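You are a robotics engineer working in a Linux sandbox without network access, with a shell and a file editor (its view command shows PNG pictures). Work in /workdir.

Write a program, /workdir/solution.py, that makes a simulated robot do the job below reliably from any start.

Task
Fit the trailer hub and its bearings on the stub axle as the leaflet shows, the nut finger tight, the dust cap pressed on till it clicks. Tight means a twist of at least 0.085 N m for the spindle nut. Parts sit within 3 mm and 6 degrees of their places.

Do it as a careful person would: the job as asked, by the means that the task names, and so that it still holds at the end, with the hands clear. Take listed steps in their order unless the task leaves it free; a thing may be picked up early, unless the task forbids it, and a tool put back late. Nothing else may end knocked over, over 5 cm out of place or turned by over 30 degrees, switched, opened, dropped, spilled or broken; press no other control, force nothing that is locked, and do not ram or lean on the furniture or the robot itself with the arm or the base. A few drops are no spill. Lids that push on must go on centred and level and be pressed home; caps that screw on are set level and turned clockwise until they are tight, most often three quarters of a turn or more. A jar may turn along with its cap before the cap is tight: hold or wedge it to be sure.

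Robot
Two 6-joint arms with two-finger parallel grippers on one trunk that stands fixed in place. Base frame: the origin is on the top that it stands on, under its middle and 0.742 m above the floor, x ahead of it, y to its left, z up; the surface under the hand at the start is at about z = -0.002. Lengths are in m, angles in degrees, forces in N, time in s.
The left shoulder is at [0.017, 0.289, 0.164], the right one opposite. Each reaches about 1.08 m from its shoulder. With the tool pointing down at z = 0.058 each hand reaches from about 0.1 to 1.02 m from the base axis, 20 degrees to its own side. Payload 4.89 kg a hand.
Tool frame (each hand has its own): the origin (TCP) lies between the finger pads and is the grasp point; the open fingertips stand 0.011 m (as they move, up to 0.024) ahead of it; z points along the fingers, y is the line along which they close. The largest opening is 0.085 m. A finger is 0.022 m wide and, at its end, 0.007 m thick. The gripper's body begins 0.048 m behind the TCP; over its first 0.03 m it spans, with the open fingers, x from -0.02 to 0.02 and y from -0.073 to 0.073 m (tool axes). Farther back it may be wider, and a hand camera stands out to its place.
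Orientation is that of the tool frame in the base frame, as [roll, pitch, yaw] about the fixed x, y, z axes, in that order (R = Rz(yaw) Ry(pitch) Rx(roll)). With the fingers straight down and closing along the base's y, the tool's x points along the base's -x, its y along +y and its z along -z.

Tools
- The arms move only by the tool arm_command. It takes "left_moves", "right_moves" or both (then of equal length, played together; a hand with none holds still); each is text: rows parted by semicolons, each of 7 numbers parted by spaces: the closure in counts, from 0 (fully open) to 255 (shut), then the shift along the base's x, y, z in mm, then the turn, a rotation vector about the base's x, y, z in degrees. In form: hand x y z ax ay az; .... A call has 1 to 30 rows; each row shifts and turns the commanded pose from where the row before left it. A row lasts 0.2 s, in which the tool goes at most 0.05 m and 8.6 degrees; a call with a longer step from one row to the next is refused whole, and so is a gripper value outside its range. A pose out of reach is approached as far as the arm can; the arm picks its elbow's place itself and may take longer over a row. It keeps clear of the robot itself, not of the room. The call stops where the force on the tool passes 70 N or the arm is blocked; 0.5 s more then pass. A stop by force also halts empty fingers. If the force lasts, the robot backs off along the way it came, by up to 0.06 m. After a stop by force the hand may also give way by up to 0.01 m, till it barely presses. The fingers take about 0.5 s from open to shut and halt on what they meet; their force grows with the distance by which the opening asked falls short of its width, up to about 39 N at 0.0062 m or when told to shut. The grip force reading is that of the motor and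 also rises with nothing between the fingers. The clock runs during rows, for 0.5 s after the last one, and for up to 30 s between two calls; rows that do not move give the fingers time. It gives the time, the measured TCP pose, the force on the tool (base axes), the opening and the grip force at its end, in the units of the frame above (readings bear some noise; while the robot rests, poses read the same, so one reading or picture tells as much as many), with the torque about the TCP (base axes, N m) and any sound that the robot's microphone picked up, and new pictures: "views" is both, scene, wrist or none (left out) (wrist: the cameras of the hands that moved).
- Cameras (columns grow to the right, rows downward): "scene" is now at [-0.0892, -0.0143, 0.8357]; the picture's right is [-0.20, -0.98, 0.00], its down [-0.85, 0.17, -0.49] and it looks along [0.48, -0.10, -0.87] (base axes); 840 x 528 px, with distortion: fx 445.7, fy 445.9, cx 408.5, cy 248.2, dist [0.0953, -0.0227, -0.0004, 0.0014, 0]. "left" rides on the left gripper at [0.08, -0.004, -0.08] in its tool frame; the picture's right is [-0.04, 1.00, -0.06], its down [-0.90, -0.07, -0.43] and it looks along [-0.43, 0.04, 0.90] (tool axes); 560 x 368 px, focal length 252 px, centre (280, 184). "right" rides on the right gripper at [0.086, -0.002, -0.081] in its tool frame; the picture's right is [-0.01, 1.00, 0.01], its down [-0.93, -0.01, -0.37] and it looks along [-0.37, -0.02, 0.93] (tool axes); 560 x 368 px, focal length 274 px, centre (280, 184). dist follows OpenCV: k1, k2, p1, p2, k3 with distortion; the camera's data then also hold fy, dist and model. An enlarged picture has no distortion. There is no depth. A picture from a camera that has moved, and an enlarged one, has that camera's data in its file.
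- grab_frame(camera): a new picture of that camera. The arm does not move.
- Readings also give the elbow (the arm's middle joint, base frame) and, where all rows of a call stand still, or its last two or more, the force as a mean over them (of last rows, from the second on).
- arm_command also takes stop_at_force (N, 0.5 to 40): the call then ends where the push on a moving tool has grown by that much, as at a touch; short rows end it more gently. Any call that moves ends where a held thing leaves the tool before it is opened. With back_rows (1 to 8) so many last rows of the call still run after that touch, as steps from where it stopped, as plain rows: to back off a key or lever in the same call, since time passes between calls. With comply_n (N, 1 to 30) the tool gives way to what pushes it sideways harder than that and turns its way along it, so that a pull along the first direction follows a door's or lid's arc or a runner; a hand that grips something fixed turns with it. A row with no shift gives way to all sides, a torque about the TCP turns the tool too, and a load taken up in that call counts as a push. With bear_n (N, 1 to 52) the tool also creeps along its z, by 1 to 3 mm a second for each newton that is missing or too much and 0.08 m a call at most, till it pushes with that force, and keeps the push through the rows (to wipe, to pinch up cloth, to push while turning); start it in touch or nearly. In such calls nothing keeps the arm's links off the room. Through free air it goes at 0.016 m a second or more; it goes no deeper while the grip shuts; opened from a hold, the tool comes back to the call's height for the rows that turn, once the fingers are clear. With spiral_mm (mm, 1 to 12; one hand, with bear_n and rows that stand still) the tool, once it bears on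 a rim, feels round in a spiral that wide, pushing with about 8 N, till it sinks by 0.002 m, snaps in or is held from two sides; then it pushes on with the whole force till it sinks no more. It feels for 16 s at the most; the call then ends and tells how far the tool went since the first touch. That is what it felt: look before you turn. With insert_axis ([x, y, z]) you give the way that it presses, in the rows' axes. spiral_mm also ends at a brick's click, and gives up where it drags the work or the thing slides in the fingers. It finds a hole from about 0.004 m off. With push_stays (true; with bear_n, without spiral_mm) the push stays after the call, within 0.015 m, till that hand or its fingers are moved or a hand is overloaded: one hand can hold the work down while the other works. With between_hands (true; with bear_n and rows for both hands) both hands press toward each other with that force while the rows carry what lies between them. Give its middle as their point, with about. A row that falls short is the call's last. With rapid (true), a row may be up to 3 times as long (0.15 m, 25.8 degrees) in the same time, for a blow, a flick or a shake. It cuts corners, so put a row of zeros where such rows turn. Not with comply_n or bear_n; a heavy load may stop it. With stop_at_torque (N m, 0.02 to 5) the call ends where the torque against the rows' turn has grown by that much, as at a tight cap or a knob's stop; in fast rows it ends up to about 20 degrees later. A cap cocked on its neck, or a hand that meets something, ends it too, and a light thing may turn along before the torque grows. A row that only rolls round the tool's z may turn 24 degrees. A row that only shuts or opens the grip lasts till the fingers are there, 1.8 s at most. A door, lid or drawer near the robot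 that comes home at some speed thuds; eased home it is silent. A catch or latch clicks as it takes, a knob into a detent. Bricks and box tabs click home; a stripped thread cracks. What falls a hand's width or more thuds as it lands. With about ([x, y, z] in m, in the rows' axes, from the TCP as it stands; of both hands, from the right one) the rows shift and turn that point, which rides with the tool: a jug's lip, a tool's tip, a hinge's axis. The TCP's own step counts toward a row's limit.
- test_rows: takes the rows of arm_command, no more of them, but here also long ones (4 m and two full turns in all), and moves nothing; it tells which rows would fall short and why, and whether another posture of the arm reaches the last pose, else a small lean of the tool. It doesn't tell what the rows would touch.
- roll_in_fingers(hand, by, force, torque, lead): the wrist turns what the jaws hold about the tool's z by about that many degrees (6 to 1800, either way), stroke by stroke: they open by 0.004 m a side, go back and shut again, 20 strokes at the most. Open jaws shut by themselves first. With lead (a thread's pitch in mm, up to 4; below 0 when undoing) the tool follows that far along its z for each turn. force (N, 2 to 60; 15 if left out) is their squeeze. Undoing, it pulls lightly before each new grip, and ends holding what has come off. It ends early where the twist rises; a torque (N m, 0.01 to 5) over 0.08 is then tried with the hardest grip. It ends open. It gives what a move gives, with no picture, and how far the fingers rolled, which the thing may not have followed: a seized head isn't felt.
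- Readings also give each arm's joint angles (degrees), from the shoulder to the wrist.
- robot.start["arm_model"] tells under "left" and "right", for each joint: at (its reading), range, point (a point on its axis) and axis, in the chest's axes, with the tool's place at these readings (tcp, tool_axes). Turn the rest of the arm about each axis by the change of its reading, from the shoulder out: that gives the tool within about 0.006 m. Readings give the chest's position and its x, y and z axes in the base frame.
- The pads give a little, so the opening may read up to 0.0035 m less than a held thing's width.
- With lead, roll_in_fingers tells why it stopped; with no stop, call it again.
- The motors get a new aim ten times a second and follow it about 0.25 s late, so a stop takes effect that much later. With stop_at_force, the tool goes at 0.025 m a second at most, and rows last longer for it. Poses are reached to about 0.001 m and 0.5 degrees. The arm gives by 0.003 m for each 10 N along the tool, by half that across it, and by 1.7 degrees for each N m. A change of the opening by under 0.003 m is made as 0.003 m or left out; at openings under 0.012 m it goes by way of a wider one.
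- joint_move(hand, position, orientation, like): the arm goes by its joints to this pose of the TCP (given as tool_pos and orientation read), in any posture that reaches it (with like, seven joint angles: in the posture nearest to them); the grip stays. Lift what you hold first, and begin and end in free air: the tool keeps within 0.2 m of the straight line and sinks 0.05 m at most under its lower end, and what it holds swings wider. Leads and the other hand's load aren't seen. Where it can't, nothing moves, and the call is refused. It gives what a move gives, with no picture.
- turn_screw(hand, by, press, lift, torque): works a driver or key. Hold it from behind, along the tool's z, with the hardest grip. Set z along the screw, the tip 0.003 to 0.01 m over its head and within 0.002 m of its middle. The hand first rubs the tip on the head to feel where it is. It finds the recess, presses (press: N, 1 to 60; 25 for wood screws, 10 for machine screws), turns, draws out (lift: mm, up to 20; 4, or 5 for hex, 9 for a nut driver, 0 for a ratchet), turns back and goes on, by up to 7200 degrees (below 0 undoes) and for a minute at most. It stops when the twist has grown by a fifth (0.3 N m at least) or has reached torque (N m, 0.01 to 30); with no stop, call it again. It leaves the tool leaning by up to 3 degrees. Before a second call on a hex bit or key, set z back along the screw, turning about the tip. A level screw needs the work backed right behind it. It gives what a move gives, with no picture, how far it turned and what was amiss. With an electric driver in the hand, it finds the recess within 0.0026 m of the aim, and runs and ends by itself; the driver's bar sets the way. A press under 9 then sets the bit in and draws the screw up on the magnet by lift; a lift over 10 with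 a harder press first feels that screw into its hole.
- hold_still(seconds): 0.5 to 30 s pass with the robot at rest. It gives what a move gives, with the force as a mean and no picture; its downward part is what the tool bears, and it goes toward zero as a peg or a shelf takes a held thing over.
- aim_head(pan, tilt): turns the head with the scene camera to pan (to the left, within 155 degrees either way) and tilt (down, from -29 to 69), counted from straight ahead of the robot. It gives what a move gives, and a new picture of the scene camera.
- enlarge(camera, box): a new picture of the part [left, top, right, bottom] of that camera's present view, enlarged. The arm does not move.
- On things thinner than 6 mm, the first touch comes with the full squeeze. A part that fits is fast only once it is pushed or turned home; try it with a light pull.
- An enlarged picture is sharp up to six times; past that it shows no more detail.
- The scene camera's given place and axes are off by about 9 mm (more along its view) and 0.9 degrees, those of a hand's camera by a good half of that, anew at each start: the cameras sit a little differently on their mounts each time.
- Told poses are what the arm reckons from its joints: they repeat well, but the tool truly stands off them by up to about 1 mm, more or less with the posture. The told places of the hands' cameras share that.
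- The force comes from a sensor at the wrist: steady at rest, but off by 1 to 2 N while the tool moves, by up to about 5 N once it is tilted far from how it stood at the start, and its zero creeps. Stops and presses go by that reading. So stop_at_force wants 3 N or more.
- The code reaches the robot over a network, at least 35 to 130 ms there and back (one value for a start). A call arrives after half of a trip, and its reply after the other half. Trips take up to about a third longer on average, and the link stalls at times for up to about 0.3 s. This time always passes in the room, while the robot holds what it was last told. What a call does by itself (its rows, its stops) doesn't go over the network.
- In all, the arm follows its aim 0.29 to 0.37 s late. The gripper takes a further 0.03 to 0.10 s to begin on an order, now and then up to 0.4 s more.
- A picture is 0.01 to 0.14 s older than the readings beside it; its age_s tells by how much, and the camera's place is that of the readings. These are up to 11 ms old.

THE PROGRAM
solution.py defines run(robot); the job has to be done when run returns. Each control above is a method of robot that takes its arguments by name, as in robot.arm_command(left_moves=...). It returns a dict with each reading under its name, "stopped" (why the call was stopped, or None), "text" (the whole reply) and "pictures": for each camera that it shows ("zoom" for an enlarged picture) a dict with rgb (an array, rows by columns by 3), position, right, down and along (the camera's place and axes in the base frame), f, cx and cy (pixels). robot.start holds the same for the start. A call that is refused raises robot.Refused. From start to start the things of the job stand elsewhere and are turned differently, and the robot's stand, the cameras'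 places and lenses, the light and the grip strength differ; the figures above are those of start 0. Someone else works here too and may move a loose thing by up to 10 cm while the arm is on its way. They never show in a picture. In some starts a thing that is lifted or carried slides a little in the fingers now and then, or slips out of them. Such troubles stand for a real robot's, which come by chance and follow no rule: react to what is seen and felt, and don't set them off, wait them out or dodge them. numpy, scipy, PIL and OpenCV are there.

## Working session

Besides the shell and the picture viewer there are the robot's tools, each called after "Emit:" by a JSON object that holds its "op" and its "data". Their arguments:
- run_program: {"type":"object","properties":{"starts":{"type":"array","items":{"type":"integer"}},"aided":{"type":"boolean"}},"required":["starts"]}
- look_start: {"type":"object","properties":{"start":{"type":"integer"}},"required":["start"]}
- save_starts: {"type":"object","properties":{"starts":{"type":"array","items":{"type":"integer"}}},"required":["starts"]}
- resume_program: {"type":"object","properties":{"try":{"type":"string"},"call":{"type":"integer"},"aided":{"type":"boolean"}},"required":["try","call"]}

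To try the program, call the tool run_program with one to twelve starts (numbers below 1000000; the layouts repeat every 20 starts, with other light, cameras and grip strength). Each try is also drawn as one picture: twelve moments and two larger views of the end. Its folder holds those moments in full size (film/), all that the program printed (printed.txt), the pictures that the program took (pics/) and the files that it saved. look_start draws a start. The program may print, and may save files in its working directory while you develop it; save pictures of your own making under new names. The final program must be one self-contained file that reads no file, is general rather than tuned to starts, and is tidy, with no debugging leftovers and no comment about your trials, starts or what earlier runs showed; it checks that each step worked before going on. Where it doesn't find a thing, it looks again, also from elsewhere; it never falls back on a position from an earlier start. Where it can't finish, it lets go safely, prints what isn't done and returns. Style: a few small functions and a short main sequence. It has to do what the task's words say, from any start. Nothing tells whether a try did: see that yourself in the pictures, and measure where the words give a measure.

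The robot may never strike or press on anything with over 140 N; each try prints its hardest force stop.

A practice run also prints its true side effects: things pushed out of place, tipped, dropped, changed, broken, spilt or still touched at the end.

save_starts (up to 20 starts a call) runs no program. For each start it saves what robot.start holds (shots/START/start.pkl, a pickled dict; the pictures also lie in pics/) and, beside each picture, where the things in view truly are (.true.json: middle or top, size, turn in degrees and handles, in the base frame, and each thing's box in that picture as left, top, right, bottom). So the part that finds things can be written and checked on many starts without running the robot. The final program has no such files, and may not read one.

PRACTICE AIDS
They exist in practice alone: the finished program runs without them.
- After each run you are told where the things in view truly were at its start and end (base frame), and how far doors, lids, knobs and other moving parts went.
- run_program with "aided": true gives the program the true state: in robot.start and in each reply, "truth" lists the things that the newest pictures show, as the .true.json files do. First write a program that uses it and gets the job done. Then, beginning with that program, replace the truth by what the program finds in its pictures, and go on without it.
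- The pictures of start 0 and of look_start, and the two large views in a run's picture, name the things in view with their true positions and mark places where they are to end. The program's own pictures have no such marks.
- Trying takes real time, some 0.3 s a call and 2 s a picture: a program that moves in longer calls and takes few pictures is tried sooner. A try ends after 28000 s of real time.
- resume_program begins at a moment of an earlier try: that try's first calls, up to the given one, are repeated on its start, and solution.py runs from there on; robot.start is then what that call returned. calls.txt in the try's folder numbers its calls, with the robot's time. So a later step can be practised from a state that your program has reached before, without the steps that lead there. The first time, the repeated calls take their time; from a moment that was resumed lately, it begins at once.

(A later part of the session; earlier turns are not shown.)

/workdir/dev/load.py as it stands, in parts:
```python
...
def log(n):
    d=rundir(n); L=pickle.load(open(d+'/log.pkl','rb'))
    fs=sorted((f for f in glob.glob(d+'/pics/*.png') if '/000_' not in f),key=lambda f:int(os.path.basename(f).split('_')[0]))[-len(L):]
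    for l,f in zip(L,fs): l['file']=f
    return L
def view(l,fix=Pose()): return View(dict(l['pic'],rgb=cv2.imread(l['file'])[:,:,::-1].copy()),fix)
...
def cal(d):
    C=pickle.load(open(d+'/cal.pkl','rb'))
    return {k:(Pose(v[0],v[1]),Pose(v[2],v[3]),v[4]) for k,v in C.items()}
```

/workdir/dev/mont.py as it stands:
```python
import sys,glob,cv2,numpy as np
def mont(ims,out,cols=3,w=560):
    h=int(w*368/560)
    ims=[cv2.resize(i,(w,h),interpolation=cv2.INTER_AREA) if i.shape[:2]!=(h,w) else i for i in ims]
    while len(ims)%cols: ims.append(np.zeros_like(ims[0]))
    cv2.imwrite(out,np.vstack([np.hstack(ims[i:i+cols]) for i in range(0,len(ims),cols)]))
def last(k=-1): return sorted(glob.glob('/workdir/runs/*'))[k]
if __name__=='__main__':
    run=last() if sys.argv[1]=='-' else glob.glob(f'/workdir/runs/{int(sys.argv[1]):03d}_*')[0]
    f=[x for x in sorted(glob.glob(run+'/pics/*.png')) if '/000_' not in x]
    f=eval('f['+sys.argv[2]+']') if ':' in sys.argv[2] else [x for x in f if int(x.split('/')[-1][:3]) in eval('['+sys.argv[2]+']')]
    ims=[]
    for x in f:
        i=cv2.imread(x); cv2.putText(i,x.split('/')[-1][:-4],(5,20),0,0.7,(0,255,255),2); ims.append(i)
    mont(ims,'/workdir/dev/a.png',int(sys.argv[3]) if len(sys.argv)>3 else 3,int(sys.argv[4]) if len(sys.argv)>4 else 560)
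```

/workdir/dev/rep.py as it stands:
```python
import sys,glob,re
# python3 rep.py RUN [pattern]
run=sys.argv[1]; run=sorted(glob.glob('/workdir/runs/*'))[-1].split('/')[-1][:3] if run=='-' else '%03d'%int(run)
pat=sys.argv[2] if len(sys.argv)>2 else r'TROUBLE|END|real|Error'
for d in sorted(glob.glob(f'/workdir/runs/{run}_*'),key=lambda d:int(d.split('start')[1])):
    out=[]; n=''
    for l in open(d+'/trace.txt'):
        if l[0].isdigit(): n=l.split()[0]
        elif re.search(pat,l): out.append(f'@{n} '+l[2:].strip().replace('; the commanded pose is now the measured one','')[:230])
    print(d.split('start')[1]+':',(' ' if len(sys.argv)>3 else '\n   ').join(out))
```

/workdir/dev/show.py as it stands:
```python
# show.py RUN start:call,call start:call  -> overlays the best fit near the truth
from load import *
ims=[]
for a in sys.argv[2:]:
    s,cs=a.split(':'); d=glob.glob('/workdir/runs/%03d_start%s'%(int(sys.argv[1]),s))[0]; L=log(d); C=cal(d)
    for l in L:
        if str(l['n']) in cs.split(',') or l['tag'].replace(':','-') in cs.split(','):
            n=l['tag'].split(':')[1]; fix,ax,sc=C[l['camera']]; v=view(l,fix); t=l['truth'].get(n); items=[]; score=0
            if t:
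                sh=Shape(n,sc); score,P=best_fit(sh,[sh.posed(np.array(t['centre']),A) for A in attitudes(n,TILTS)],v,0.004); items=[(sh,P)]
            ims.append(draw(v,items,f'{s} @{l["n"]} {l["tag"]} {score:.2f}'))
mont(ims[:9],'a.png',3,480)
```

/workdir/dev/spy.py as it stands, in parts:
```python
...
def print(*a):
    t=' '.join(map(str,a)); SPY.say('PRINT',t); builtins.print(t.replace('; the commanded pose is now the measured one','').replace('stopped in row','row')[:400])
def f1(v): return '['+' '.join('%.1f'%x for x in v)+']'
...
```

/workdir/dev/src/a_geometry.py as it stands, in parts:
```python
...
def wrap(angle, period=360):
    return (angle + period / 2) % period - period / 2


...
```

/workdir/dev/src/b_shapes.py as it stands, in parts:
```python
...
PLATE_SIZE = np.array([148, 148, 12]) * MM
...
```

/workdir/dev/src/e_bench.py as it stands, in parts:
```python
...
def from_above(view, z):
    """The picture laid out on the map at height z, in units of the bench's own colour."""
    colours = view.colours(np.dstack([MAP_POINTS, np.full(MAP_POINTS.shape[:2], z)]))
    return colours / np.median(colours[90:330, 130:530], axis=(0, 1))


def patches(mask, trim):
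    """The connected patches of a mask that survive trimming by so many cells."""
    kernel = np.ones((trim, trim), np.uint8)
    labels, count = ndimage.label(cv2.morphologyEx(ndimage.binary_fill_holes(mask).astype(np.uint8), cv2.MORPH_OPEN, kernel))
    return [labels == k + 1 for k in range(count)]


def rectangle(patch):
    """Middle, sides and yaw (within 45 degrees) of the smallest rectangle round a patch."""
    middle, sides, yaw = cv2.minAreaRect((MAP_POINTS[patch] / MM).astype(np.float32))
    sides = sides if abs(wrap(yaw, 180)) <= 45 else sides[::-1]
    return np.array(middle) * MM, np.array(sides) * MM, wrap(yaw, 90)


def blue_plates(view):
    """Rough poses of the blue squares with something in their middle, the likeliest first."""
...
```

Emit:
{"op": "run_program", "data": {"starts": [20,21,22,23,24,25,26,27,28,29,30,31], "aided": true}}

```text
start 20: the program ran to its end; ended at 890 s after 323 calls; force stops 0; side effects: none; picture: runs/028_start20/film.png
truly, at the start (base frame, m): large taper bearing middle [0.484, 0.091, 0.006], turned 43.0 degrees; trailer hub middle [0.371, 0.231, 0.026], turned 8.0 degrees; small taper bearing middle [0.494, 0.001, 0.006], turned 172.0 degrees; thrust washer middle [0.282, -0.139, 0.018], turned -96.0 degrees; nut retainer middle [0.208, -0.33, 0.006], turned 77.0 degrees; spindle nut middle [0.508, -0.245, 0.004], turned -145.0 degrees; dust cap middle [0.515, 0.174, 0.021], turned 87.0 degrees; leaflet middle [0.677, -0.012, 0.137], turned -96.0 degrees
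truly, at the end (base frame, m): large taper bearing middle [0.339, 0.036, 0.051], turned 41.0 degrees; trailer hub middle [0.339, 0.037, 0.072], turned -7.0 degrees; small taper bearing middle [0.339, 0.037, 0.097], turned -127.0 degrees; thrust washer middle [0.339, 0.037, 0.107], turned -84.0 degrees; nut retainer middle [0.339, 0.036, 0.122], turned 129.0 degrees; dust cap middle [0.339, 0.037, 0.116], turned 63.0 degrees
The small bearing: the fingers did not close on it

start 21: the program ran to its end; ended at 844 s after 306 calls; force stops 0; side effects: none; picture: runs/028_start21/film.png
truly, at the start (base frame, m): large taper bearing middle [0.514, 0.048, 0.006], turned 83.0 degrees; trailer hub middle [0.298, 0.356, 0.026], turned 43.0 degrees; small taper bearing middle [0.54, -0.026, 0.006], turned -19.0 degrees; thrust washer middle [0.387, -0.149, 0.008], turned -70.0 degrees; nut retainer middle [0.161, -0.209, 0.006], turned 85.0 degrees; spindle nut middle [0.358, -0.062, 0.01], turned -177.0 degrees; dust cap middle [0.517, 0.185, 0.021], turned 60.0 degrees; leaflet middle [0.701, -0.045, 0.126], turned -95.0 degrees
truly, at the end (base frame, m): large taper bearing middle [0.375, 0.067, 0.051], turned 93.0 degrees; trailer hub middle [0.375, 0.067, 0.073], turned 1.0 degrees; small taper bearing middle [0.375, 0.067, 0.098], turned -1.0 degrees; thrust washer middle [0.375, 0.067, 0.108], turned -35.0 degrees; nut retainer middle [0.375, 0.066, 0.122], turned 129.0 degrees; spindle nut middle [0.375, 0.067, 0.117], turned 56.0 degrees; dust cap middle [0.375, 0.067, 0.116], turned 42.0 degrees

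start 22: the program ran to its end; ended at 819 s after 331 calls; force stops 0; side effects: none; picture: runs/028_start22/film.png
truly, at the start (base frame, m): large taper bearing middle [0.365, -0.233, 0.007], turned 98.0 degrees; trailer hub middle [0.418, 0.161, 0.02], turned 113.0 degrees; small taper bearing middle [0.585, -0.117, -0.001], turned 32.0 degrees; thrust washer middle [0.315, -0.176, 0.01], turned -85.0 degrees; nut retainer middle [0.517, -0.22, -0.001], turned 135.0 degrees; spindle nut middle [0.225, -0.187, -0.003], turned -13.0 degrees; dust cap middle [0.359, 0.304, 0.015], turned -95.0 degrees; leaflet middle [0.665, 0.169, 0.114], turned -84.0 degrees
truly, at the end (base frame, m): large taper bearing middle [0.339, 0.007, 0.047], turned 75.0 degrees; trailer hub middle [0.338, 0.007, 0.07], turned 95.0 degrees; small taper bearing middle [0.339, 0.008, 0.097], turned 58.0 degrees; thrust washer middle [0.339, 0.007, 0.108], turned -70.0 degrees; nut retainer middle [0.339, 0.008, 0.124], turned 108.0 degrees; dust cap middle [0.338, 0.007, 0.117], turned -125.0 degrees
The retainer: the fingers did not close on it

start 23: the program ran to its end; ended at 789 s after 296 calls; force stops 0; side effects: none; picture: runs/028_start23/film.png
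truly, at the start (base frame, m): large taper bearing middle [0.291, 0.142, 0.002], turned 143.0 degrees; trailer hub middle [0.166, 0.261, 0.023], turned -66.0 degrees; small taper bearing middle [0.226, -0.151, 0.002], turned 71.0 degrees; thrust washer middle [0.299, -0.197, 0.014], turned -86.0 degrees; nut retainer middle [0.495, -0.321, 0.002], turned 160.0 degrees; spindle nut middle [0.196, 0.026, 0.001], turned 20.0 degrees; dust cap middle [0.434, 0.153, 0.018], turned 21.0 degrees; leaflet middle [0.67, -0.053, 0.117], turned -92.0 degrees
truly, at the end (base frame, m): trailer hub middle [0.327, -0.014, 0.071], turned -177.0 degrees; small taper bearing middle [0.327, -0.014, 0.097], turned 113.0 degrees; thrust washer middle [0.326, -0.014, 0.107], turned -62.0 degrees; nut retainer middle [0.327, -0.014, 0.122], turned -159.0 degrees; dust cap middle [0.327, -0.014, 0.115], turned 11.0 degrees

start 24: the program ran to its end; ended at 798 s after 302 calls; force stops 0; side effects: none; picture: runs/028_start24/film.png
truly, at the start (base frame, m): large taper bearing middle [0.152, -0.195, 0.0], turned -1.0 degrees; trailer hub middle [0.444, 0.257, 0.019], turned 70.0 degrees; small taper bearing middle [0.453, 0.065, 0.0], turned -135.0 degrees; thrust washer middle [0.277, -0.017, 0.013], turned -97.0 degrees; nut retainer middle [0.247, -0.061, 0.008], turned 155.0 degrees; spindle nut middle [0.211, 0.156, -0.001], turned 51.0 degrees; dust cap middle [0.328, 0.059, 0.015], turned 92.0 degrees; leaflet middle [0.637, 0.167, 0.125], turned -99.0 degrees
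truly, at the end (base frame, m): trailer hub middle [0.337, 0.156, 0.063], turned 83.0 degrees; small taper bearing middle [0.337, 0.157, 0.087], turned -136.0 degrees; thrust washer middle [0.337, 0.157, 0.096], turned -72.0 degrees; nut retainer middle [0.337, 0.157, 0.11], turned -139.0 degrees; dust cap middle [0.337, 0.156, 0.104], turned 8.0 degrees

start 25: the program ran to its end; ended at 846 s after 315 calls; force stops 0; side effects: none; picture: runs/028_start25/film.png
truly, at the start (base frame, m): large taper bearing middle [0.333, -0.202, 0.013], turned 172.0 degrees; trailer hub middle [0.479, 0.032, 0.024], turned -69.0 degrees; small taper bearing middle [0.491, -0.119, 0.005], turned -137.0 degrees; thrust washer middle [0.35, -0.089, 0.008], turned -104.0 degrees; nut retainer middle [0.249, -0.219, 0.01], turned 152.0 degrees; spindle nut middle [0.17, -0.012, 0.004], turned -82.0 degrees; dust cap middle [0.327, 0.253, 0.02], turned 58.0 degrees; leaflet middle [0.685, 0.018, 0.124], turned -87.0 degrees
truly, at the end (base frame, m): trailer hub middle [0.336, 0.088, 0.069], turned 2.0 degrees; small taper bearing middle [0.336, 0.088, 0.093], turned -106.0 degrees; thrust washer middle [0.335, 0.088, 0.102], turned -86.0 degrees; nut retainer middle [0.335, 0.088, 0.116], turned 146.0 degrees; dust cap middle [0.336, 0.088, 0.11], turned 40.0 degrees

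start 26: the program ran to its end; ended at 910 s after 356 calls; force stops 0; side effects: none; picture: runs/028_start26/film.png
truly, at the start (base frame, m): large taper bearing middle [0.452, 0.082, 0.001], turned 130.0 degrees; trailer hub middle [0.288, 0.233, 0.02], turned -141.0 degrees; small taper bearing middle [0.488, -0.282, 0.001], turned 110.0 degrees; thrust washer middle [0.283, -0.084, 0.013], turned -90.0 degrees; nut retainer middle [0.328, -0.26, 0.005], turned 30.0 degrees; spindle nut middle [0.175, 0.024, -0.001], turned 131.0 degrees; dust cap middle [0.366, -0.003, 0.016], turned 125.0 degrees; leaflet middle [0.643, 0.029, 0.12], turned -80.0 degrees
truly, at the end (base frame, m): large taper bearing middle [0.323, 0.097, 0.045], turned 125.0 degrees; trailer hub middle [0.323, 0.097, 0.066], turned -89.0 degrees; small taper bearing middle [0.323, 0.096, 0.09], turned 147.0 degrees; thrust washer middle [0.323, 0.097, 0.1], turned -85.0 degrees; nut retainer middle [0.322, 0.096, 0.114], turned 37.0 degrees; dust cap middle [0.323, 0.097, 0.108], turned 82.0 degrees

start 27: the program ran to its end; ended at 739 s after 339 calls; force stops 1, the hardest at 86 N; side effects: none; picture: runs/028_start27/film.png
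truly, at the start (base frame, m): large taper bearing middle [0.393, -0.146, 0.006], turned -126.0 degrees; trailer hub middle [0.248, 0.255, 0.027], turned -103.0 degrees; small taper bearing middle [0.118, 0.061, 0.006], turned 169.0 degrees; thrust washer middle [0.206, -0.11, 0.018], turned -91.0 degrees; nut retainer middle [0.074, -0.276, 0.006], turned -45.0 degrees; spindle nut middle [0.418, 0.042, 0.005], turned -113.0 degrees; dust cap middle [0.375, 0.161, 0.022], turned 14.0 degrees; leaflet middle [0.57, 0.052, 0.14], turned -91.0 degrees
truly, at the end (base frame, m): large taper bearing middle [0.248, 0.069, 0.052], turned -97.0 degrees; trailer hub middle [0.248, 0.069, 0.075], turned -101.0 degrees; small taper bearing middle [0.162, 0.108, 0.015], turned 118.0 degrees; thrust washer middle [0.206, -0.11, 0.018], turned -91.0 degrees; nut retainer middle [0.074, -0.276, 0.006], turned -45.0 degrees; spindle nut middle [0.418, 0.042, 0.005], turned -113.0 degrees; dust cap middle [0.375, 0.161, 0.022], turned 14.0 degrees
The small bearing: row 7 (right hand): the held thing left the tool
The small bearing: the fingers met something beside it
The small bearing: row 3 (right hand): the force on the tool passed its limit at 86 N (the readings are from after the stop)
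The small bearing: the right arm does not get there
The small bearing: the right arm does not get there
The small bearing: the fingers met something beside it
The small bearing: it is not where it was seen
 286, in nearest_edges
    gx, gy = sample(across, lines), sample(down, lines)
             ~~~~~~^^^^^^^^^^^^^^^
  File "solution.py", line 270, in sample
    values = cv2.remap(image, flat, None, cv2.INTER_LINEAR, borderMode=cv2.BORDER_CONSTANT)
cv2.error: OpenCV(4.12.0) /io/opencv/modules/imgproc/src/imgwarp.cpp:1703: error: (-215:Assertion failed) !_map1.empty() in function 'remap'

start 28: the program ran to its end; ended at 877 s after 329 calls; force stops 0; side effects: none; picture: runs/028_start28/film.png
truly, at the start (base frame, m): large taper bearing middle [0.16, -0.192, 0.0], turned -129.0 degrees; trailer hub middle [0.463, 0.352, 0.019], turned 146.0 degrees; small taper bearing middle [0.16, -0.029, 0.0], turned -112.0 degrees; thrust washer middle [0.312, -0.084, 0.012], turned -96.0 degrees; nut retainer middle [0.354, -0.186, 0.008], turned 1.0 degrees; spindle nut middle [0.519, -0.047, -0.002], turned 47.0 degrees; dust cap middle [0.513, 0.22, 0.014], turned 10.0 degrees; leaflet middle [0.737, 0.069, 0.132], turned -98.0 degrees
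truly, at the end (base frame, m): trailer hub middle [0.372, 0.09, 0.063], turned 175.0 degrees; small taper bearing middle [0.372, 0.091, 0.087], turned -83.0 degrees; thrust washer middle [0.372, 0.091, 0.096], turned -76.0 degrees; nut retainer middle [0.372, 0.091, 0.11], turned 30.0 degrees; spindle nut middle [0.372, 0.091, 0.105], turned 22.0 degrees; dust cap middle [0.372, 0.09, 0.104], turned -5.0 degrees
Looking again: the left arm does not get there

start 29: the program ran to its end; ended at 845 s after 326 calls; force stops 0; side effects: none; picture: runs/028_start29/film.png
truly, at the start (base frame, m): large taper bearing middle [0.399, 0.085, 0.007], turned 53.0 degrees; trailer hub middle [0.005, 0.218, 0.029], turned 45.0 degrees; small taper bearing middle [0.398, -0.008, 0.007], turned -7.0 degrees; thrust washer middle [0.232, -0.075, 0.018], turned -85.0 degrees; nut retainer middle [0.208, -0.022, 0.012], turned 165.0 degrees; spindle nut middle [0.292, -0.134, 0.013], turned -41.0 degrees; dust cap middle [0.365, 0.258, 0.023], turned -63.0 degrees; leaflet middle [0.589, 0.197, 0.132], turned -94.0 degrees; axle seal box middle [0.561, 0.59, 0.019], turned -87.0 degrees
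truly, at the end (base frame, m): trailer hub middle [0.258, 0.108, 0.079], turned 97.0 degrees; small taper bearing middle [0.258, 0.108, 0.106], turned 17.0 degrees; thrust washer middle [0.257, 0.108, 0.117], turned -77.0 degrees; nut retainer middle [0.258, 0.108, 0.133], turned 161.0 degrees; dust cap middle [0.258, 0.108, 0.126], turned -63.0 degrees
The nut: the fingers did not close on it

start 30: the program ran to its end; ended at 843 s after 317 calls; force stops 0; side effects: none; picture: runs/028_start30/film.png
truly, at the start (base frame, m): large taper bearing middle [0.238, -0.227, 0.0], turned 130.0 degrees; trailer hub middle [0.195, 0.291, 0.019], turned -72.0 degrees; small taper bearing middle [0.249, -0.073, 0.008], turned -136.0 degrees; thrust washer middle [0.278, 0.016, 0.013], turned -92.0 degrees; nut retainer middle [0.454, -0.019, 0.0], turned -73.0 degrees; spindle nut middle [0.515, -0.128, -0.001], turned -147.0 degrees; dust cap middle [0.254, 0.1, 0.015], turned 150.0 degrees; leaflet middle [0.64, 0.152, 0.126], turned -82.0 degrees
truly, at the end (base frame, m): trailer hub middle [0.325, 0.195, 0.064], turned -92.0 degrees; small taper bearing middle [0.325, 0.195, 0.088], turned -129.0 degrees; thrust washer middle [0.324, 0.195, 0.097], turned -79.0 degrees; nut retainer middle [0.325, 0.195, 0.111], turned -47.0 degrees; dust cap middle [0.325, 0.195, 0.105], turned 138.0 degrees

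start 31: the program ran to its end; ended at 857 s after 333 calls; force stops 0; side effects: none; picture: runs/028_start31/film.png
truly, at the start (base frame, m): large taper bearing middle [0.347, -0.185, 0.009], turned -121.0 degrees; trailer hub middle [0.213, 0.207, 0.022], turned 148.0 degrees; small taper bearing middle [0.46, -0.129, 0.001], turned 53.0 degrees; thrust washer middle [0.266, -0.207, 0.013], turned -92.0 degrees; nut retainer middle [0.195, -0.137, 0.001], turned 150.0 degrees; spindle nut middle [0.343, -0.274, 0.007], turned -166.0 degrees; dust cap middle [0.42, 0.13, 0.017], turned -99.0 degrees; leaflet middle [0.622, -0.022, 0.118], turned -89.0 degrees
truly, at the end (base frame, m): large taper bearing middle [0.313, -0.028, 0.048], turned -173.0 degrees; trailer hub middle [0.313, -0.028, 0.071], turned 92.0 degrees; small taper bearing middle [0.313, -0.028, 0.097], turned 75.0 degrees; thrust washer middle [0.314, -0.028, 0.108], turned -63.0 degrees; nut retainer middle [0.313, -0.029, 0.123], turned -168.0 degrees; spindle nut middle [0.313, -0.028, 0.117], turned -127.0 degrees; dust cap middle [0.313, -0.028, 0.117], turned -107.0 degrees
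The large bearing: row 7 (right hand): the held thing left the tool
```

```bash
cd /workdir/dev && python3 rep.py 28 'TROUBLE|END' ; python3 rep.py 28 '.' | awk '/^27:/,/^28:/' | awk '/TROUBLE thread_on/,0' | cut -c1-220 | head -70
```

```text
20: @152 TROUBLE pick:small bearing the fingers did not close on it ([0.495, -0.096, 0.006], 0)
   @323 END lar 1/2/0 hub 1/1/0 sma 1/1/0 was 1/1/0 nut 1/1/0 ret 1/1/0 cap 1/2/0 yaw -1.6
21: @306 END lar 1/1/0 hub 1/1/0 sma 1/1/0 was 1/1/0 nut 1/1/0 ret 0/1/0 cap 1/1/0 yaw -0.2
22: @256 TROUBLE pick:retainer the fingers did not close on it ([0.502, -0.126, -0.001], 0)
   @331 END lar 1/0/0 hub 0/-0/0 sma 1/-0/0 was 1/0/0 nut 1/1/0 ret 1/1/0 cap 0/1/0 yaw -0.3
23: @296 END lar 0/0/0 hub 0/1/0 sma 0/1/0 was 1/0/0 nut 0/0/0 ret 0/1/0 cap 0/0/0 yaw -0.8
24: @302 END lar 0/1/0 hub 1/1/0 sma 0/1/0 was 0/0/0 nut 0/1/0 ret 0/1/0 cap 1/1/0 yaw -0.5
25: @315 END lar 1/0/0 hub 1/0/0 sma 1/0/0 was 1/-0/0 nut 1/0/0 ret 1/0/0 cap 1/0/0 yaw 0.3
26: @356 END lar 1/1/0 hub 1/0/0 sma 1/-0/0 was 1/-0/0 nut 1/-0/0 ret 1/-0/0 cap 1/-0/0 yaw 0.4
27: @153 TROUBLE thread_on:small bearing stopped in row 7 (right hand): the held thing left the tool ([0.162, 0.108, 0.015], 154)
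   @179 TROUBLE pick:small bearing the fingers met something beside it ([0.162, 0.108, 0.015], 154)
   @206 TROUBLE pick:small bearing stopped in row 3 (right hand): the force on the tool passed its limit at 86 N (the readings are from after the stop) ([0.162, 0.108, 0.015], 154)
   @235 TROUBLE pick:small bearing the right arm does not get there ([0.162, 0.108, 0.015], 154)
   @262 TROUBLE pick:small bearing the right arm does not get there ([0.162, 0.108, 0.015], 154)
   @288 TROUBLE pick:small bearing the fingers met something beside it ([0.162, 0.108, 0.015], 154)
   @309 TROUBLE inspect:small bearing it is not where it was seen ([0.162, 0.108, 0.015], 154)
28: @21 TROUBLE calibrate: the left arm does not get there None
   @329 END lar 0/-0/0 hub 1/0/1 sma 0/0/1 was 0/-0/1 nut 0/0/0 ret 0/0/0 cap 1/0/1 yaw 1.3
29: @202 TROUBLE pick:nut the fingers did not close on it ([0.224, -0.172, 0.013], 0)
   @326 END lar 1/1/0 hub 1/0/0 sma 1/-0/0 was 1/0/0 nut 1/0/0 ret 1/1/0 cap 1/0/0 yaw 2.5
30: @317 END lar 1/0/0 hub 1/1/0 sma 1/1/0 was 1/0/0 nut 1/1/0 ret 1/1/0 cap 1/1/0 yaw -0.1
31: @96 TROUBLE thread_on:large bearing stopped in row 7 (right hand): the held thing left the tool ([0.342, -0.133, 0.001], 0)
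   @333 END lar 0/-0/0 hub 0/0/0 sma 0/-0/0 was 1/0/0 nut 0/-0/0 ret 1/0/0 cap 0/1/0 yaw 4.2
   @153 TROUBLE thread_on:small bearing stopped in row 7 (right hand): the held thing left the tool ([0.162, 0.108, 0.015], 154)
   @153 PRINT The small bearing: stopped in row 7 (right hand): the held thing left the tool
   @153 > free_hand:small bearing
   @155 > pick:small bearing
   @155 > search:small bearing
   @167 > survey:
   @167 < survey cpu7.9 nut 0.61 [1.3 0.1 -1.4] t0.0/0 y0.6 | sma 0.57 [0.4 0.2 -3.5] t153.6/154 | ret 0.47 [0.1 -1.4 -1.1] t0.0/0 | cap 0.47 [2.0 1.3 -3.1] t0.0/0 | was 0.46 [-0.0 -0.7 -0.6] t0.0/0
   @167 > inspect:small bearing
   @175 fit inspect:small bearing large bearing 0.20 [-80.6 43.9 -55.1] t170.9/0
   @175 fit inspect:small bearing small bearing 0.76 [-0.0 -0.1 -0.3] t153.6/154
   @175 fit inspect:small bearing washer 0.33 [-43.4 223.4 -10.1] t28.6/0
   @175 fit inspect:small bearing retainer 0.36 [89.7 390.5 0.3] t28.6/0
   @179 TROUBLE pick:small bearing the fingers met something beside it ([0.162, 0.108, 0.015], 154)
   @179 PRINT The small bearing: the fingers met something beside it
   @179 > free_hand:small bearing
   @181 > pick:small bearing
   @181 > search:small bearing
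   @193 > survey:
   @193 < survey cpu8.8 nut 0.61 [1.3 0.1 -1.5] t0.0/0 y0.5 | sma 0.52 [0.7 0.0 -3.6] t153.7/154 | cap 0.49 [2.1 1.2 -3.2] t0.0/0 | was 0.48 [-0.1 -0.7 -0.5] t0.0/0 | ret 0.47 [0.1 -1.4 -1.1] t0.0/0
   @193 > inspect:small bearing
   @201 fit inspect:small bearing large bearing 0.23 [-70.1 40.4 -26.3] t77.9/0
   @201 fit inspect:small bearing small bearing 0.73 [-0.2 0.1 -0.3] t153.3/154
   @201 fit inspect:small bearing washer 0.34 [-50.9 224.1 -9.1] t69.4/0
   @201 fit inspect:small bearing retainer 0.34 [86.0 387.4 1.8] t153.5/0
   @206 TROUBLE pick:small bearing stopped in row 3 (right hand): the force on the tool passed its limit at 86 N (the readings are from after the stop) ([0.162, 0.108, 0.015], 154)
   @206 PRINT The small bearing: stopped in row 3 (right hand): the force on the tool passed its limit at 86 N (the readings are from after the stop)
   @206 > free_hand:small bearing
   @209 > pick:small bearing
   @209 > search:small bearing
   @221 > survey:
   @221 < survey cpu8.9 nut 0.63 [1.3 0.1 -1.5] t0.0/0 y0.4 | sma 0.59 [0.4 0.2 -3.5] t153.6/154 | was 0.49 [-0.1 -0.7 -0.6] t0.0/0 | cap 0.47 [2.1 1.2 -3.2] t0.0/0 | ret 0.46 [0.1 -1.4 -1.1] t0.0/0
   @221 > inspect:small bearing
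   @230 fit inspect:small bearing large bearing 0.12 [-89.8 39.9 -52.1] t0.0/0
   @230 fit inspect:small bearing small bearing 0.30 [1.8 -0.2 2.1] t160.9/154
   @230 fit inspect:small bearing washer 0.28 [-58.1 217.3 -18.5] t23.5/0
   @230 fit inspect:small bearing retainer 0.39 [83.8 384.1 1.7] t153.5/0
   @235 TROUBLE pick:small bearing the right arm does not get there ([0.162, 0.108, 0.015], 154)
   @235 PRINT The small bearing: the right arm does not get there
   @235 > free_hand:small bearing
   @238 > pick:small bearing
   @238 > search:small bearing
   @250 > survey:
   @250 < survey cpu9.1 nut 0.61 [1.3 0.1 -1.4] t0.0/0 y0.6 | sma 0.57 [0.4 0.1 -3.4] t153.6/154 | was 0.48 [-0.1 -0.7 -0.6] t0.0/0 | cap 0.48 [2.1 1.2 -3.2] t0.0/0 | ret 0.46 [0.1 -1.4 -1.1] t0.0/0
   @250 > inspect:small bearing
   @257 fit inspect:small bearing large bearing 0.18 [-85.8 45.7 -44.1] t170.6/0
   @257 fit inspect:small bearing small bearing 0.76 [-0.1 0.0 -0.1] t153.4/154
   @257 fit inspect:small bearing washer 0.32 [-46.3 223.5 -9.3] t24.6/0
   @257 fit inspect:small bearing retainer 0.26 [85.1 388.8 6.6] t157.5/0
   @262 TROUBLE pick:small bearing the right arm does not get there ([0.162, 0.108, 0.015], 154)
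   @262 PRINT The small bearing: the right arm does not get there
   @262 > free_hand:small bearing
   @265 > pick:small bearing
   @265 > search:small bearing
   @277 > survey:
   @277 < survey cpu8.5 nut 0.62 [1.3 0.1 -1.5] t0.0/0 y0.7 | sma 0.57 [0.4 0.2 -3.5] t153.6/154 | was 0.48 [-0.0 -0.7 -0.6] t0.0/0 | ret 0.47 [0.1 -1.4 -1.1] t0.0/0 | cap 0.46 [2.1 1.2 -3.2] t0.0/0
   @277 > inspect:small bearing
   @284 fit inspect:small bearing large bearing 0.19 [-84.4 37.3 -41.6] t10.4/0
   @284 fit inspect:small bearing small bearing 0.80 [-0.2 0.1 -0.1] t153.5/154
   @284 fit inspect:small bearing washer 0.46 [-42.3 220.0 -7.6] t31.8/0
   @284 fit inspect:small bearing retainer 0.56 [86.3 384.7 11.8] t27.7/0
   @288 TROUBLE pick:small bearing the fingers met something beside it ([0.162, 0.108, 0.015], 154)
   @288 PRINT The small bearing: the fingers met something beside it
   @288 > free_hand:small bearing
   @290 > pick:small bearing
   @290 > search:small bearing
   @302 > survey:
   @302 < survey cpu8.5 nut 0.62 [1.3 0.1 -1.4] t0.0/0 y0.1 | sma 0.58 [0.4 0.1 -3.4] t153.5/154 | cap 0.49 [2.0 1.2 -3.1] t0.0/0 | ret 0.48 [0.1 -1.4 -1.1] t0.0/0 | was 0.47 [-0.0 -0.7 -0.6] t0.0/0
   @302 > inspect:small bearing
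   @309 fit inspect:small bearing large bearing 0.12 [-63.7 33.7 30.0] t92.4/0
   @309 fit inspect:small bearing small bearing 0.18 [17.3 -13.5 62.4] t81.6/154
```

```bash
cd /workdir/dev && grep -E '^(174|17[6-9]|18[01]|20[0-9]|229|23[1-8]|25[8-9]|26[0-2]|28[5-8]|30[6-8]) ' ../runs/028_start27/trace.txt | cut -c1-260 | sed 's/; the commanded pose is now the measured one//'; python3 show.py 28 27:175,230,284,309
```

```text
174 381.7 (1.3) arm_command r n6 g97 [0.0, 0.0, -80.2, 0.0, 0.0, 0.0]  -> [0.1621, 0.1081, 0.0895] [-179.8, 0.1, -120.3] [0.4, -0.4, -0.3] [0.06, 0.06, 0.01] 0.0532  
176  (0.6) test_rows r n4 g97 [-5.2, -0.2, -64.7, 15.4, -29.3, -57.6]  ->   ["right hand would fall short: row 2, 3, 4 (row 2: the arm would meet the robot's body; short by 0.007 m and 13.0 degrees; no clear posture reaches the last pose from here; it does wit
177  (0.2) test_rows r n3 g97 [-2.8, -4.3, -64.7, 26.0, -15.0, 0.0]  ->   ['every row is in reach']
178 385.5 (2.0) arm_command r n11 g97 [-17.8, -30.3, -12.7, 26.0, -15.0, 0.0]  -> [0.1448, 0.0776, 0.0765] [179.7, 29.9, -120.5] [-1.3, 0.7, 0.3] [-0.09, -0.09, -0.06] 0.0532  
179 387.4 (2.4) arm_command r n29 g97 [15.0, 26.0, -52.0, 0.0, 0.0, 0.0] {'stop_at_force': 4} -> [0.1454, 0.0812, 0.0694] [179.7, 29.9, -120.5] [-0.9, 1.0, 0.7] [-0.17, -0.03, -0.06] 0.0532 stopped in row 6 (right hand): the force on the tool changed by as muc
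180 388.9 (2.1) arm_command r n3 g63 [0.0, 0.0, 0.0, 0.0, 0.0, 0.0]  -> [0.1451, 0.0808, 0.0689] [179.6, 29.7, -120.7] [-5.4, -1.2, 0.3] [-0.06, 0.0, -0.14] 0.0644  
181 392.0 (2.7) arm_command r n12 g63 [0.0, 0.0, 120.2, 0.0, 0.0, 0.0]  -> [0.1463, 0.0808, 0.1897] [179.7, 29.9, -120.5] [-1.2, 0.8, 0.5] [-0.1, -0.07, -0.08] 0.0644  
200 438.8 (1.1) arm_command r n5 g97 [0.0, 0.0, -53.5, 0.0, 0.0, 0.0]  -> [0.1621, 0.1078, 0.0897] [-180.0, 0.3, -59.9] [0.4, 0.2, -0.6] [-0.03, 0.08, 0.01] 0.0532  
201  (1.5) enlarge  {'camera': 'right', 'box': [167, 145, 350, 265]} ->   
202  (0.7) test_rows r n6 g97 [-5.6, 0.1, -64.6, 30.8, -29.0, -114.8]  ->   ["right hand would fall short: row 4, 5, 6 (row 4: the arm would meet the robot's body; short by 0.007 m and 24.0 degrees; no clear posture reaches the last pose from here; it does wit
203  (0.1) test_rows r n3 g97 [1.5, -4.0, -64.6, 26.0, 15.0, 0.0]  ->   ['every row is in reach']
204 442.8 (2.8) arm_command r n12 g97 [16.5, -30.0, -12.7, 26.0, 15.0, 0.0]  -> [0.178, 0.0819, 0.0872] [-176.7, 28.7, -56.9] [-7.8, 12.5, 26.3] [-0.5, -1.6, 0.74] 0.0544  
205 444.5 (2.5) arm_command r n5 g97 [1.2, -3.9, -10.4, -0.4, 3.1, -1.5]  -> [0.1781, 0.0824, 0.0869] [-176.6, 28.7, -57.2] [-19.9, 22.7, 48.3] [-0.76, -3.21, 1.37] 0.0544  
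206 445.5 (1.9) arm_command r n5 g97 [1.1, -4.4, -10.1, -0.4, 3.2, -1.1]  -> [0.1776, 0.0833, 0.0875] [-174.7, 27.2, -55.5] [-3.2, 3.6, 6.1] [0.08, -0.05, 0.24] 0.0536 stopped in row 3 (right hand): the force on the tool passed its limit at 86 N (the readings 
207 447.9 (2.9) arm_command r n3 g62 [0.0, 0.0, 0.0, 0.0, 0.0, 0.0]  -> [0.1776, 0.0829, 0.0879] [-175.2, 28.1, -56.2] [-0.4, 1.2, -1.5] [-0.13, 0.11, 0.07] 0.0644  ['stops so far: 1, the hardest at 86 N']
208 450.5 (2.1) arm_command r n10 g62 [0.0, 0.0, 102.5, 0.0, 0.0, 0.0]  -> [0.178, 0.0824, 0.1888] [-176.7, 28.8, -57.5] [-0.5, 1.9, -1.3] [-0.15, 0.03, 0.05] 0.0644  ['stops so far: 1, the hardest at 86 N']
209 452.0 (0.9) arm_command r n4 g62 [-0.4, 0.9, 1.2, -0.4, -2.4, 1.1]  -> [0.1775, 0.0836, 0.1902] [-174.9, 27.2, -55.5] [0.3, 1.3, -1.3] [-0.06, 0.12, 0.07] 0.0644  ['stops so far: 1, the hardest at 86 N']
229 501.2 (1.0) arm_command r n4 g97 [0.0, -1.0, -0.5, 0.1, 0.4, 0.1]  -> [0.1625, 0.1082, 0.0899] [179.8, 0.1, 0.4] [0.9, -0.4, -0.1] [0.07, 0.15, 0.01] 0.0524  ['stops so far: 1, the hardest at 86 N']
231  (0.7) test_rows r n7 g97 [-3.4, -0.3, -60.3, 46.1, -28.9, -172.1]  ->   ["right hand would fall short: row 5, 6, 7 (row 5: the arm would meet the robot's body; short by 0.006 m and 33.0 degrees; no clear posture reaches the last pose from here; it does wi
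232  (0.2) test_rows r n3 g97 [6.1, -0.3, -60.3, 0.0, 30.0, 0.0]  ->   ['every row is in reach']
233 504.9 (3.4) arm_command r n10 g97 [36.1, -0.3, -8.3, 0.0, 30.0, 0.0]  -> [0.1976, 0.1081, 0.0877] [179.1, 30.7, -0.5] [-5.7, 1.4, 18.0] [-0.8, 0.48, -0.03] 0.0532  ['stops so far: 1, the hardest at 86 N']
234 506.4 (2.9) arm_command r n4 g97 [1.0, -0.3, -6.4, 0.8, -0.7, 0.0]  -> [0.1969, 0.1084, 0.0868] [179.0, 29.9, -0.9] [-15.2, 0.3, 35.2] [-1.46, 0.31, -0.3] 0.054  ['stops so far: 1, the hardest at 86 N']
235 507.9 (2.2) arm_command r n4 g97 [1.7, -0.6, -5.5, 0.9, 0.1, 0.4]  -> [0.1969, 0.1088, 0.0866] [179.0, 29.7, -1.1] [-22.2, 1.1, 49.9] [-1.88, 0.15, -0.58] 0.0544  ['stops so far: 1, the hardest at 86 N']
236 509.4 (2.5) arm_command r n3 g59 [0.0, 0.0, 0.0, 0.0, 0.0, 0.0]  -> [0.1976, 0.1066, 0.0814] [178.9, 28.5, -1.2] [-19.5, -4.3, 36.5] [-1.76, -0.34, -0.5] 0.0692  ['stops so far: 1, the hardest at 86 N']
237 512.1 (3.1) arm_command r n10 g59 [0.0, 0.0, 103.4, 0.0, 0.0, 0.0]  -> [0.201, 0.1065, 0.1731] [-177.8, 29.6, 1.7] [1.1, 0.6, -2.8] [-0.04, 0.33, 0.04] 0.0656  ['stops so far: 1, the hardest at 86 N']
238 513.8 (1.2) arm_command r n5 g59 [-4.1, 2.3, 16.9, -2.8, 0.1, -1.2]  -> [0.1973, 0.1089, 0.1897] [179.0, 29.9, -0.8] [1.6, 0.9, -3.5] [-0.09, 0.45, 0.05] 0.0656  ['stops so far: 1, the hardest at 86 N']
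258  (0.8) test_rows r n5 g97 [-5.3, -0.1, -64.6, 23.1, -29.2, -86.2]  ->   ["right hand would fall short: row 3, 4, 5 (row 3: the arm would meet the robot's body; short by 0.007 m and 18.0 degrees; no clear posture reaches the last pose from here; it does wit
259  (0.1) test_rows r n3 g97 [-0.5, -4.9, -64.6, 30.0, 0.0, 0.0]  ->   ['every row is in reach']
260 564.8 (3.0) arm_command r n11 g97 [-0.5, -34.9, -12.7, 30.0, 0.0, 0.0]  -> [0.1642, 0.0743, 0.0856] [-178.3, 30.8, -89.4] [2.6, 2.4, 20.5] [-0.07, -0.65, -0.04] 0.054  ['stops so far: 1, the hardest at 86 N']
261 566.3 (2.1) arm_command r n4 g97 [-2.3, -1.0, -8.7, -0.8, 1.5, 0.3]  -> [0.1632, 0.0749, 0.0833] [-179.0, 30.8, -89.3] [3.7, 5.1, 35.5] [0.0, -1.26, 0.07] 0.0548  ['stops so far: 1, the hardest at 86 N']
262 568.4 (2.6) arm_command r n4 g97 [-1.3, -1.6, -6.4, -0.8, 0.9, -0.2]  -> [0.1629, 0.0742, 0.0827] [-178.6, 30.1, -89.2] [5.8, 7.7, 47.7] [0.02, -1.64, 0.14] 0.0556  ['stops so far: 1, the hardest at 86 N']
285  (0.6) test_rows r n4 g97 [-5.3, -0.1, -64.6, 7.8, -29.7, -28.9]  ->   ["right hand would fall short: row 2, 3, 4 (row 2: the arm would meet the robot's body; short by 0.007 m and 8.0 degrees; no clear posture reaches the last pose from here; it does with 
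286  (0.2) test_rows r n3 g97 [-4.7, -2.5, -64.6, 15.0, -26.0, 0.0]  ->   ['every row is in reach']
287 624.5 (1.9) arm_command r n9 g97 [-30.7, -17.5, -12.6, 15.0, -26.0, 0.0]  -> [0.1315, 0.0908, 0.077] [179.8, 30.1, -149.8] [-0.9, 0.0, 1.2] [-0.04, -0.01, 0.0] 0.0528  ['stops so far: 1, the hardest at 86 N']
288 630.4 (4.5) arm_command r n29 g97 [26.0, 15.0, -52.0, 0.0, 0.0, 0.0] {'stop_at_force': 4} -> [0.1542, 0.1034, 0.0333] [179.9, 30.1, -149.8] [-1.6, 0.4, 1.3] [-0.07, -0.09, -0.04] 0.0528 stopped in row 27 (right hand): the force on the tool changed by as mu
306 675.0 (4.6) arm_command r n30 g97 [293.2, 588.5, 0.0, 0.0, 0.0, 109.4]  -> [0.5723, -0.2959, 0.306] [179.9, -0.1, -121.2] [0.5, 0.0, -0.9] [0.01, 0.08, 0.0] 0.0528  ['stops so far: 1, the hardest at 86 N']
307 681.7 (5.4) arm_command r n30 g97 [-409.5, 403.9, -136.2, 0.0, 0.0, 91.2]  -> [0.1622, 0.1083, 0.1701] [179.7, 0.1, -30.0] [0.5, 0.3, -0.3] [-0.03, 0.1, 0.02] 0.0528  ['stops so far: 1, the hardest at 86 N']
308 683.6 (1.5) arm_command r n6 g97 [0.0, 0.0, -80.2, 0.0, 0.0, 0.0]  -> [0.1625, 0.1073, 0.09] [179.8, 0.1, -29.5] [0.0, -0.1, -0.6] [0.02, 0.02, 0.01] 0.0528  ['stops so far: 1, the hardest at 86 N']
```

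View /workdir/dev/a.png

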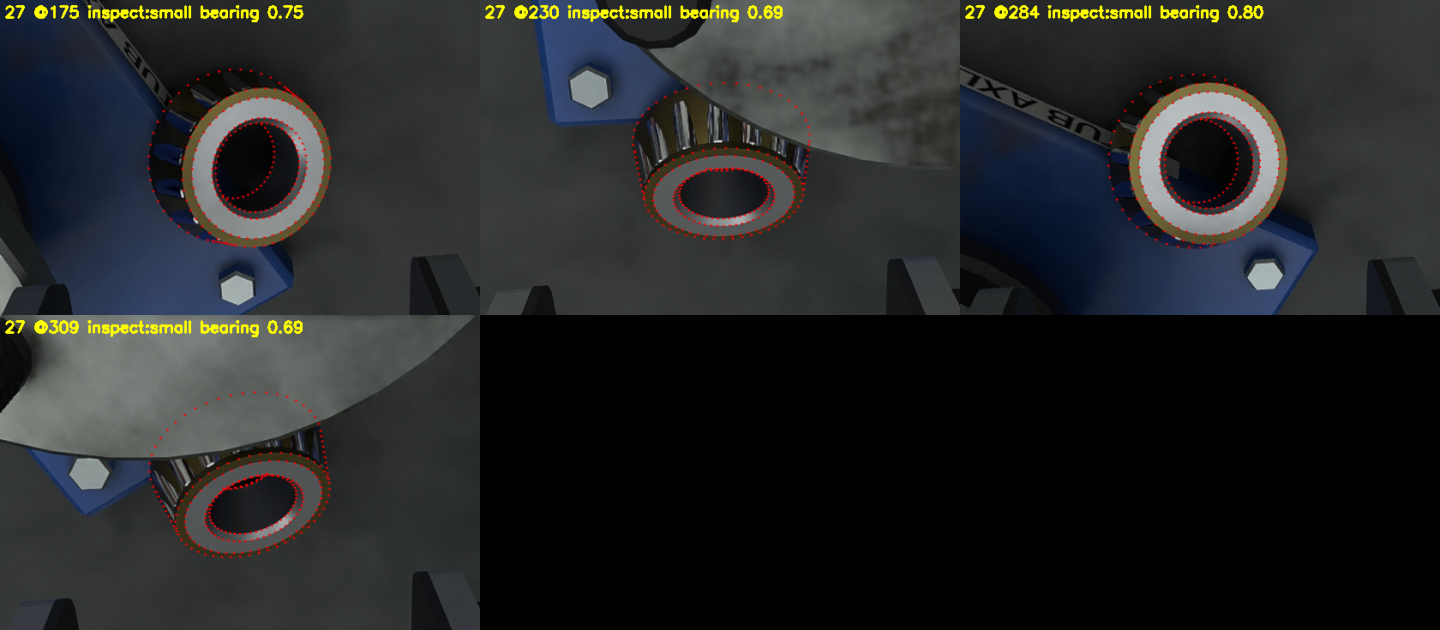

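```bash
cd /workdir/dev && grep -E '^(1[2-9]|2[0-3]) ' ../runs/028_start28/trace.txt | cut -c1-420; python3 - <<'E'
from load import *
for s in (31,29):
    d=f'/workdir/runs/028_start{s}'; L=log(d); ax=cal(d)['scene'][1]
    print([(l['n'],l['tag'][:22],round(float(wrap(l['truth']['hub']['yaw']-ax.yaw,90)),1)) for l in L if 'hub' in l['truth'] and l['n']>100 and not l['tag'].startswith('search')])
E
grep -B2 -E 'left the tool' ../runs/02[48]_start{9,27,31}/trace.txt 2>/dev/null | grep -v '#' | cut -c19-200
```

```text
12  (1.5) grab_frame  {'camera': 'scene'} ->   
13  (1.2) enlarge  {'camera': 'scene', 'box': [0, 0, 840, 528]} ->   
14 33.6 (4.2) arm_command l n30 g0 [614.4, 263.0, 0.0, 0.0, 0.0, -72.3]  -> [0.3025, 1.0179, 0.3398] [179.7, -0.2, -99.6] [0.1, 0.2, -0.2] [-0.03, 0.03, 0.0] 0.0851  
15 40.4 (4.9) arm_command l n30 g0 [546.6, -628.3, 0.0, 0.0, 0.0, -72.3]  -> [0.8491, 0.3903, 0.3392] [179.6, -0.3, -171.8] [0.5, -0.1, 0.2] [0.01, 0.09, -0.01] 0.0851  
16 42.3 (2.1) arm_command l n30 g0 [-505.8, -860.2, 0.0, 0.0, 0.0, -72.3]  -> [0.8454, 0.2031, 0.3386] [179.8, 0.2, 174.3] [0.4, 0.2, 0.1] [-0.03, 0.07, 0.0] 0.0851  ['left hand out of reach, approached as far as the arm can: row 6 (row 6: joint 3 at its end (1 is at the shoulder); short by 0.012 m and 1.0 degrees)']
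17 45.0 (1.7) arm_command l n9 g0 [-222.5, -71.1, 0.0, 0.0, 0.0, -14.5]  -> [0.6227, 0.1322, 0.3385] [179.7, 0.4, 160.1] [0.1, 0.3, 0.0] [-0.03, 0.02, -0.02] 0.0851  
18 51.8 (4.4) arm_command l n30 g0 [-177.1, -238.0, 0.5, 0.1, 0.2, -20.8]  -> [0.4451, -0.1047, 0.3384] [-179.9, 0.2, 139.3] [0.1, 0.4, -0.2] [-0.05, 0.02, -0.01] 0.0851  
19 58.6 (4.8) arm_command l n30 g0 [-177.1, -238.0, 0.5, 0.0, 0.2, -20.8]  -> [0.2686, -0.3417, 0.3381] [180.0, -0.2, 118.8] [0.4, 0.4, 0.0] [-0.04, 0.08, -0.02] 0.0851  
20 60.4 (2.0) arm_command l n28 g0 [-147.6, -198.3, 0.4, -0.0, 0.1, -17.3]  -> [0.2439, -0.3734, 0.3378] [-179.8, 0.0, 115.7] [0.4, 0.5, -0.1] [-0.05, 0.09, 0.0] 0.0851  ['left hand out of reach, approached as far as the arm can: row 5 (row 5: joint 3 at its end (1 is at the shoulder); short by 0.01 m and 1.0 degrees)']
21 61.3 (0.8) arm_command l n24 g0 [-122.9, -168.6, 2.2, 0.1, -0.2, -14.5]  -> [0.2418, -0.3751, 0.3374] [-179.7, 0.1, 115.7] [0.2, 0.2, -0.3] [-0.01, 0.05, -0.01] 0.0851  ['left hand out of reach, approached as far as the arm can: row 1 (row 1: joint 3 at its end (1 is at the shoulder); short by 0.007 m and 0.0 degrees)']
22 63.8 (1.5) arm_command l n4 g0 [0.0, 0.0, 2.6, 0.0, 0.0, 0.0]  -> [0.2416, -0.3747, 0.3393] [-179.7, 0.3, 115.7] [0.4, -0.1, -0.5] [0.01, 0.07, -0.01] 0.0851  
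23 70.6 (5.1) arm_command l n30 g0 [506.0, 875.9, 0.0, 0.4, 0.2, 84.5]  -> [0.7477, 0.5, 0.3406] [-179.7, -0.1, -160.0] [0.3, 0.2, -0.5] [0.01, 0.04, 0.0] 0.0851  
[(116, 'inspect:large bearing', -29.8), (123, 'check_hold:large beari', -29.8), (140, 'seen_on_seat:large bea', -29.8), (144, 'inspect:hub', -29.8), (150, 'check_hold:hub', 0.2), (168, 'seen_on_seat:hub', -0.8), (172, 'inspect:small bearing', -0.8), (179, 'check_hold:small beari', -0.8), (202, 'inspect:washer', 4.2), (210, 'check_hold:washer', 4.2), (226, 'inspect:nut', 4.2), (234, 'check_hold:nut', 4.2), (282, 'inspect:retainer', 4.2), (289, 'check_hold:retainer', 4.2), (305, 'inspect:cap', 4.2), (312, 'check_hold:cap', 4.2), (333, 'end', 4.2)]
[(118, 'seen_on_seat:large bea', 40.5), (122, 'inspect:hub', 40.5), (129, 'check_hold:hub', 0.5), (148, 'seen_on_seat:hub', -0.5), (152, 'inspect:small bearing', -0.5), (158, 'check_hold:small beari', -0.5), (174, 'inspect:washer', -0.5), (182, 'check_hold:washer', -0.5), (198, 'inspect:nut', -0.5), (222, 'inspect:nut', -0.5), (230, 'check_hold:nut', -0.5), (277, 'inspect:retainer', -0.5), (284, 'check_hold:retainer', -0.5), (300, 'inspect:cap', -0.5), (307, 'check_hold:cap', -0.5), (326, 'end', 2.5)]
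/trace.txt:112 243.2 (3.5) arm_command r n22 g255 [252.2, -110.1, 166.0, -0.1, -0.0, 48.1]  -> [0.1599, 0.168, 0.1162] [-179.9, -0.4, -105.9] [0.4, 0.0, -0.4] [-0.01, 0.1, 0.01] 0.0 

/trace.txt:138 322.5 (2.5) arm_command r n18 g255 [148.3, -84.5, 163.6, -0.1, 0.1, 33.3]  -> [0.1913, 0.1537, 0.1957] [-179.8, -0.2, -100.9] [-0.3, -0.3, -0.8] [0.03, -0.05, 0.01] 0.

7/trace.txt:153 330.3 (2.4) arm_command r n17 g255 [131.1, 8.7, 155.3, 0.0, 0.0, -5.0]  -> [0.1605, 0.0676, 0.1203] [179.9, -0.3, -121.6] [0.0, -0.8, -0.5] [0.11, 0.0, -0.02] 0.0 sto

1/trace.txt:96 195.5 (1.6) arm_command r n18 g255 [-34.4, 156.9, 151.1, -0.1, -0.2, 26.3]  -> [0.3416, -0.1228, 0.0979] [-179.8, 0.0, -154.6] [-0.3, 0.4, 0.2] [-0.05, -0.07, 0.0] 0.0
```

```bash
cd /workdir/dev && python3 - <<'E'
from load import *
d='/workdir/runs/028_start28'; L=log(d); l=[l for l in L if l['n']==13][0]; v=view(l)
print([(P.p,P.yaw) for P in blue_plates(v)])
red, green, blue = np.moveaxis(from_above(v, PLATE_SIZE[2]), -1, 0)
mask = blue > 0.6 * (red + green) + 0.15
print([rectangle(p) for p in patches(mask,3) if p.sum()>500])
m=cv2.resize(np.uint8(mask[::-1,::-1]*255),(770,528))
cv2.imwrite('a.png',cv2.resize(np.hstack([v.rgb[:,:,::-1],np.dstack([m]*3)]),None,fx=.8,fy=.8,interpolation=cv2.INTER_AREA))
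E
```

```text
[(array([ 0.121, -0.542,  0.   ]), np.float64(0.0)), (array([0.3708, 0.0817, 0.    ]), np.float64(-6.115501403808594)), (array([0.0932, 0.4991, 0.    ]), np.float64(-30.963760375976566))]
[(array([0.0932, 0.4991]), array([0.1492, 0.1224]), -30.963760375976562), (array([ 0.121, -0.542]), array([0.146, 0.156]), 0.0), (array([0.1409, 0.5785]), array([0.0639, 0.0936]), -3.99090576171875), (array([0.3708, 0.0817]), array([0.1426, 0.14  ]), -6.115501403808594), (array([0.7895, 0.6491]), array([0.0449, 0.061 ]), 28.810794830322266), (array([ 0.8069, -0.4142]), array([0.0301, 0.4165]), -5.710594177246094)]Traceback (most recent call last):
  File "<stdin>", line 8, in <module>
    return _nx.concatenate(arrs, 1, dtype=dtype, casting=casting)
           ~~~~~~~~~~~~~~~^^^^^^^^^^^^^^^^^^^^^^^^^^^^^^^^^^^^^^^
ValueError: all the input array dimensions except for the concatenation axis must match exactly, but along dimension 0, the array at index 0 has size 526 and the array at index 1 has size 528
```

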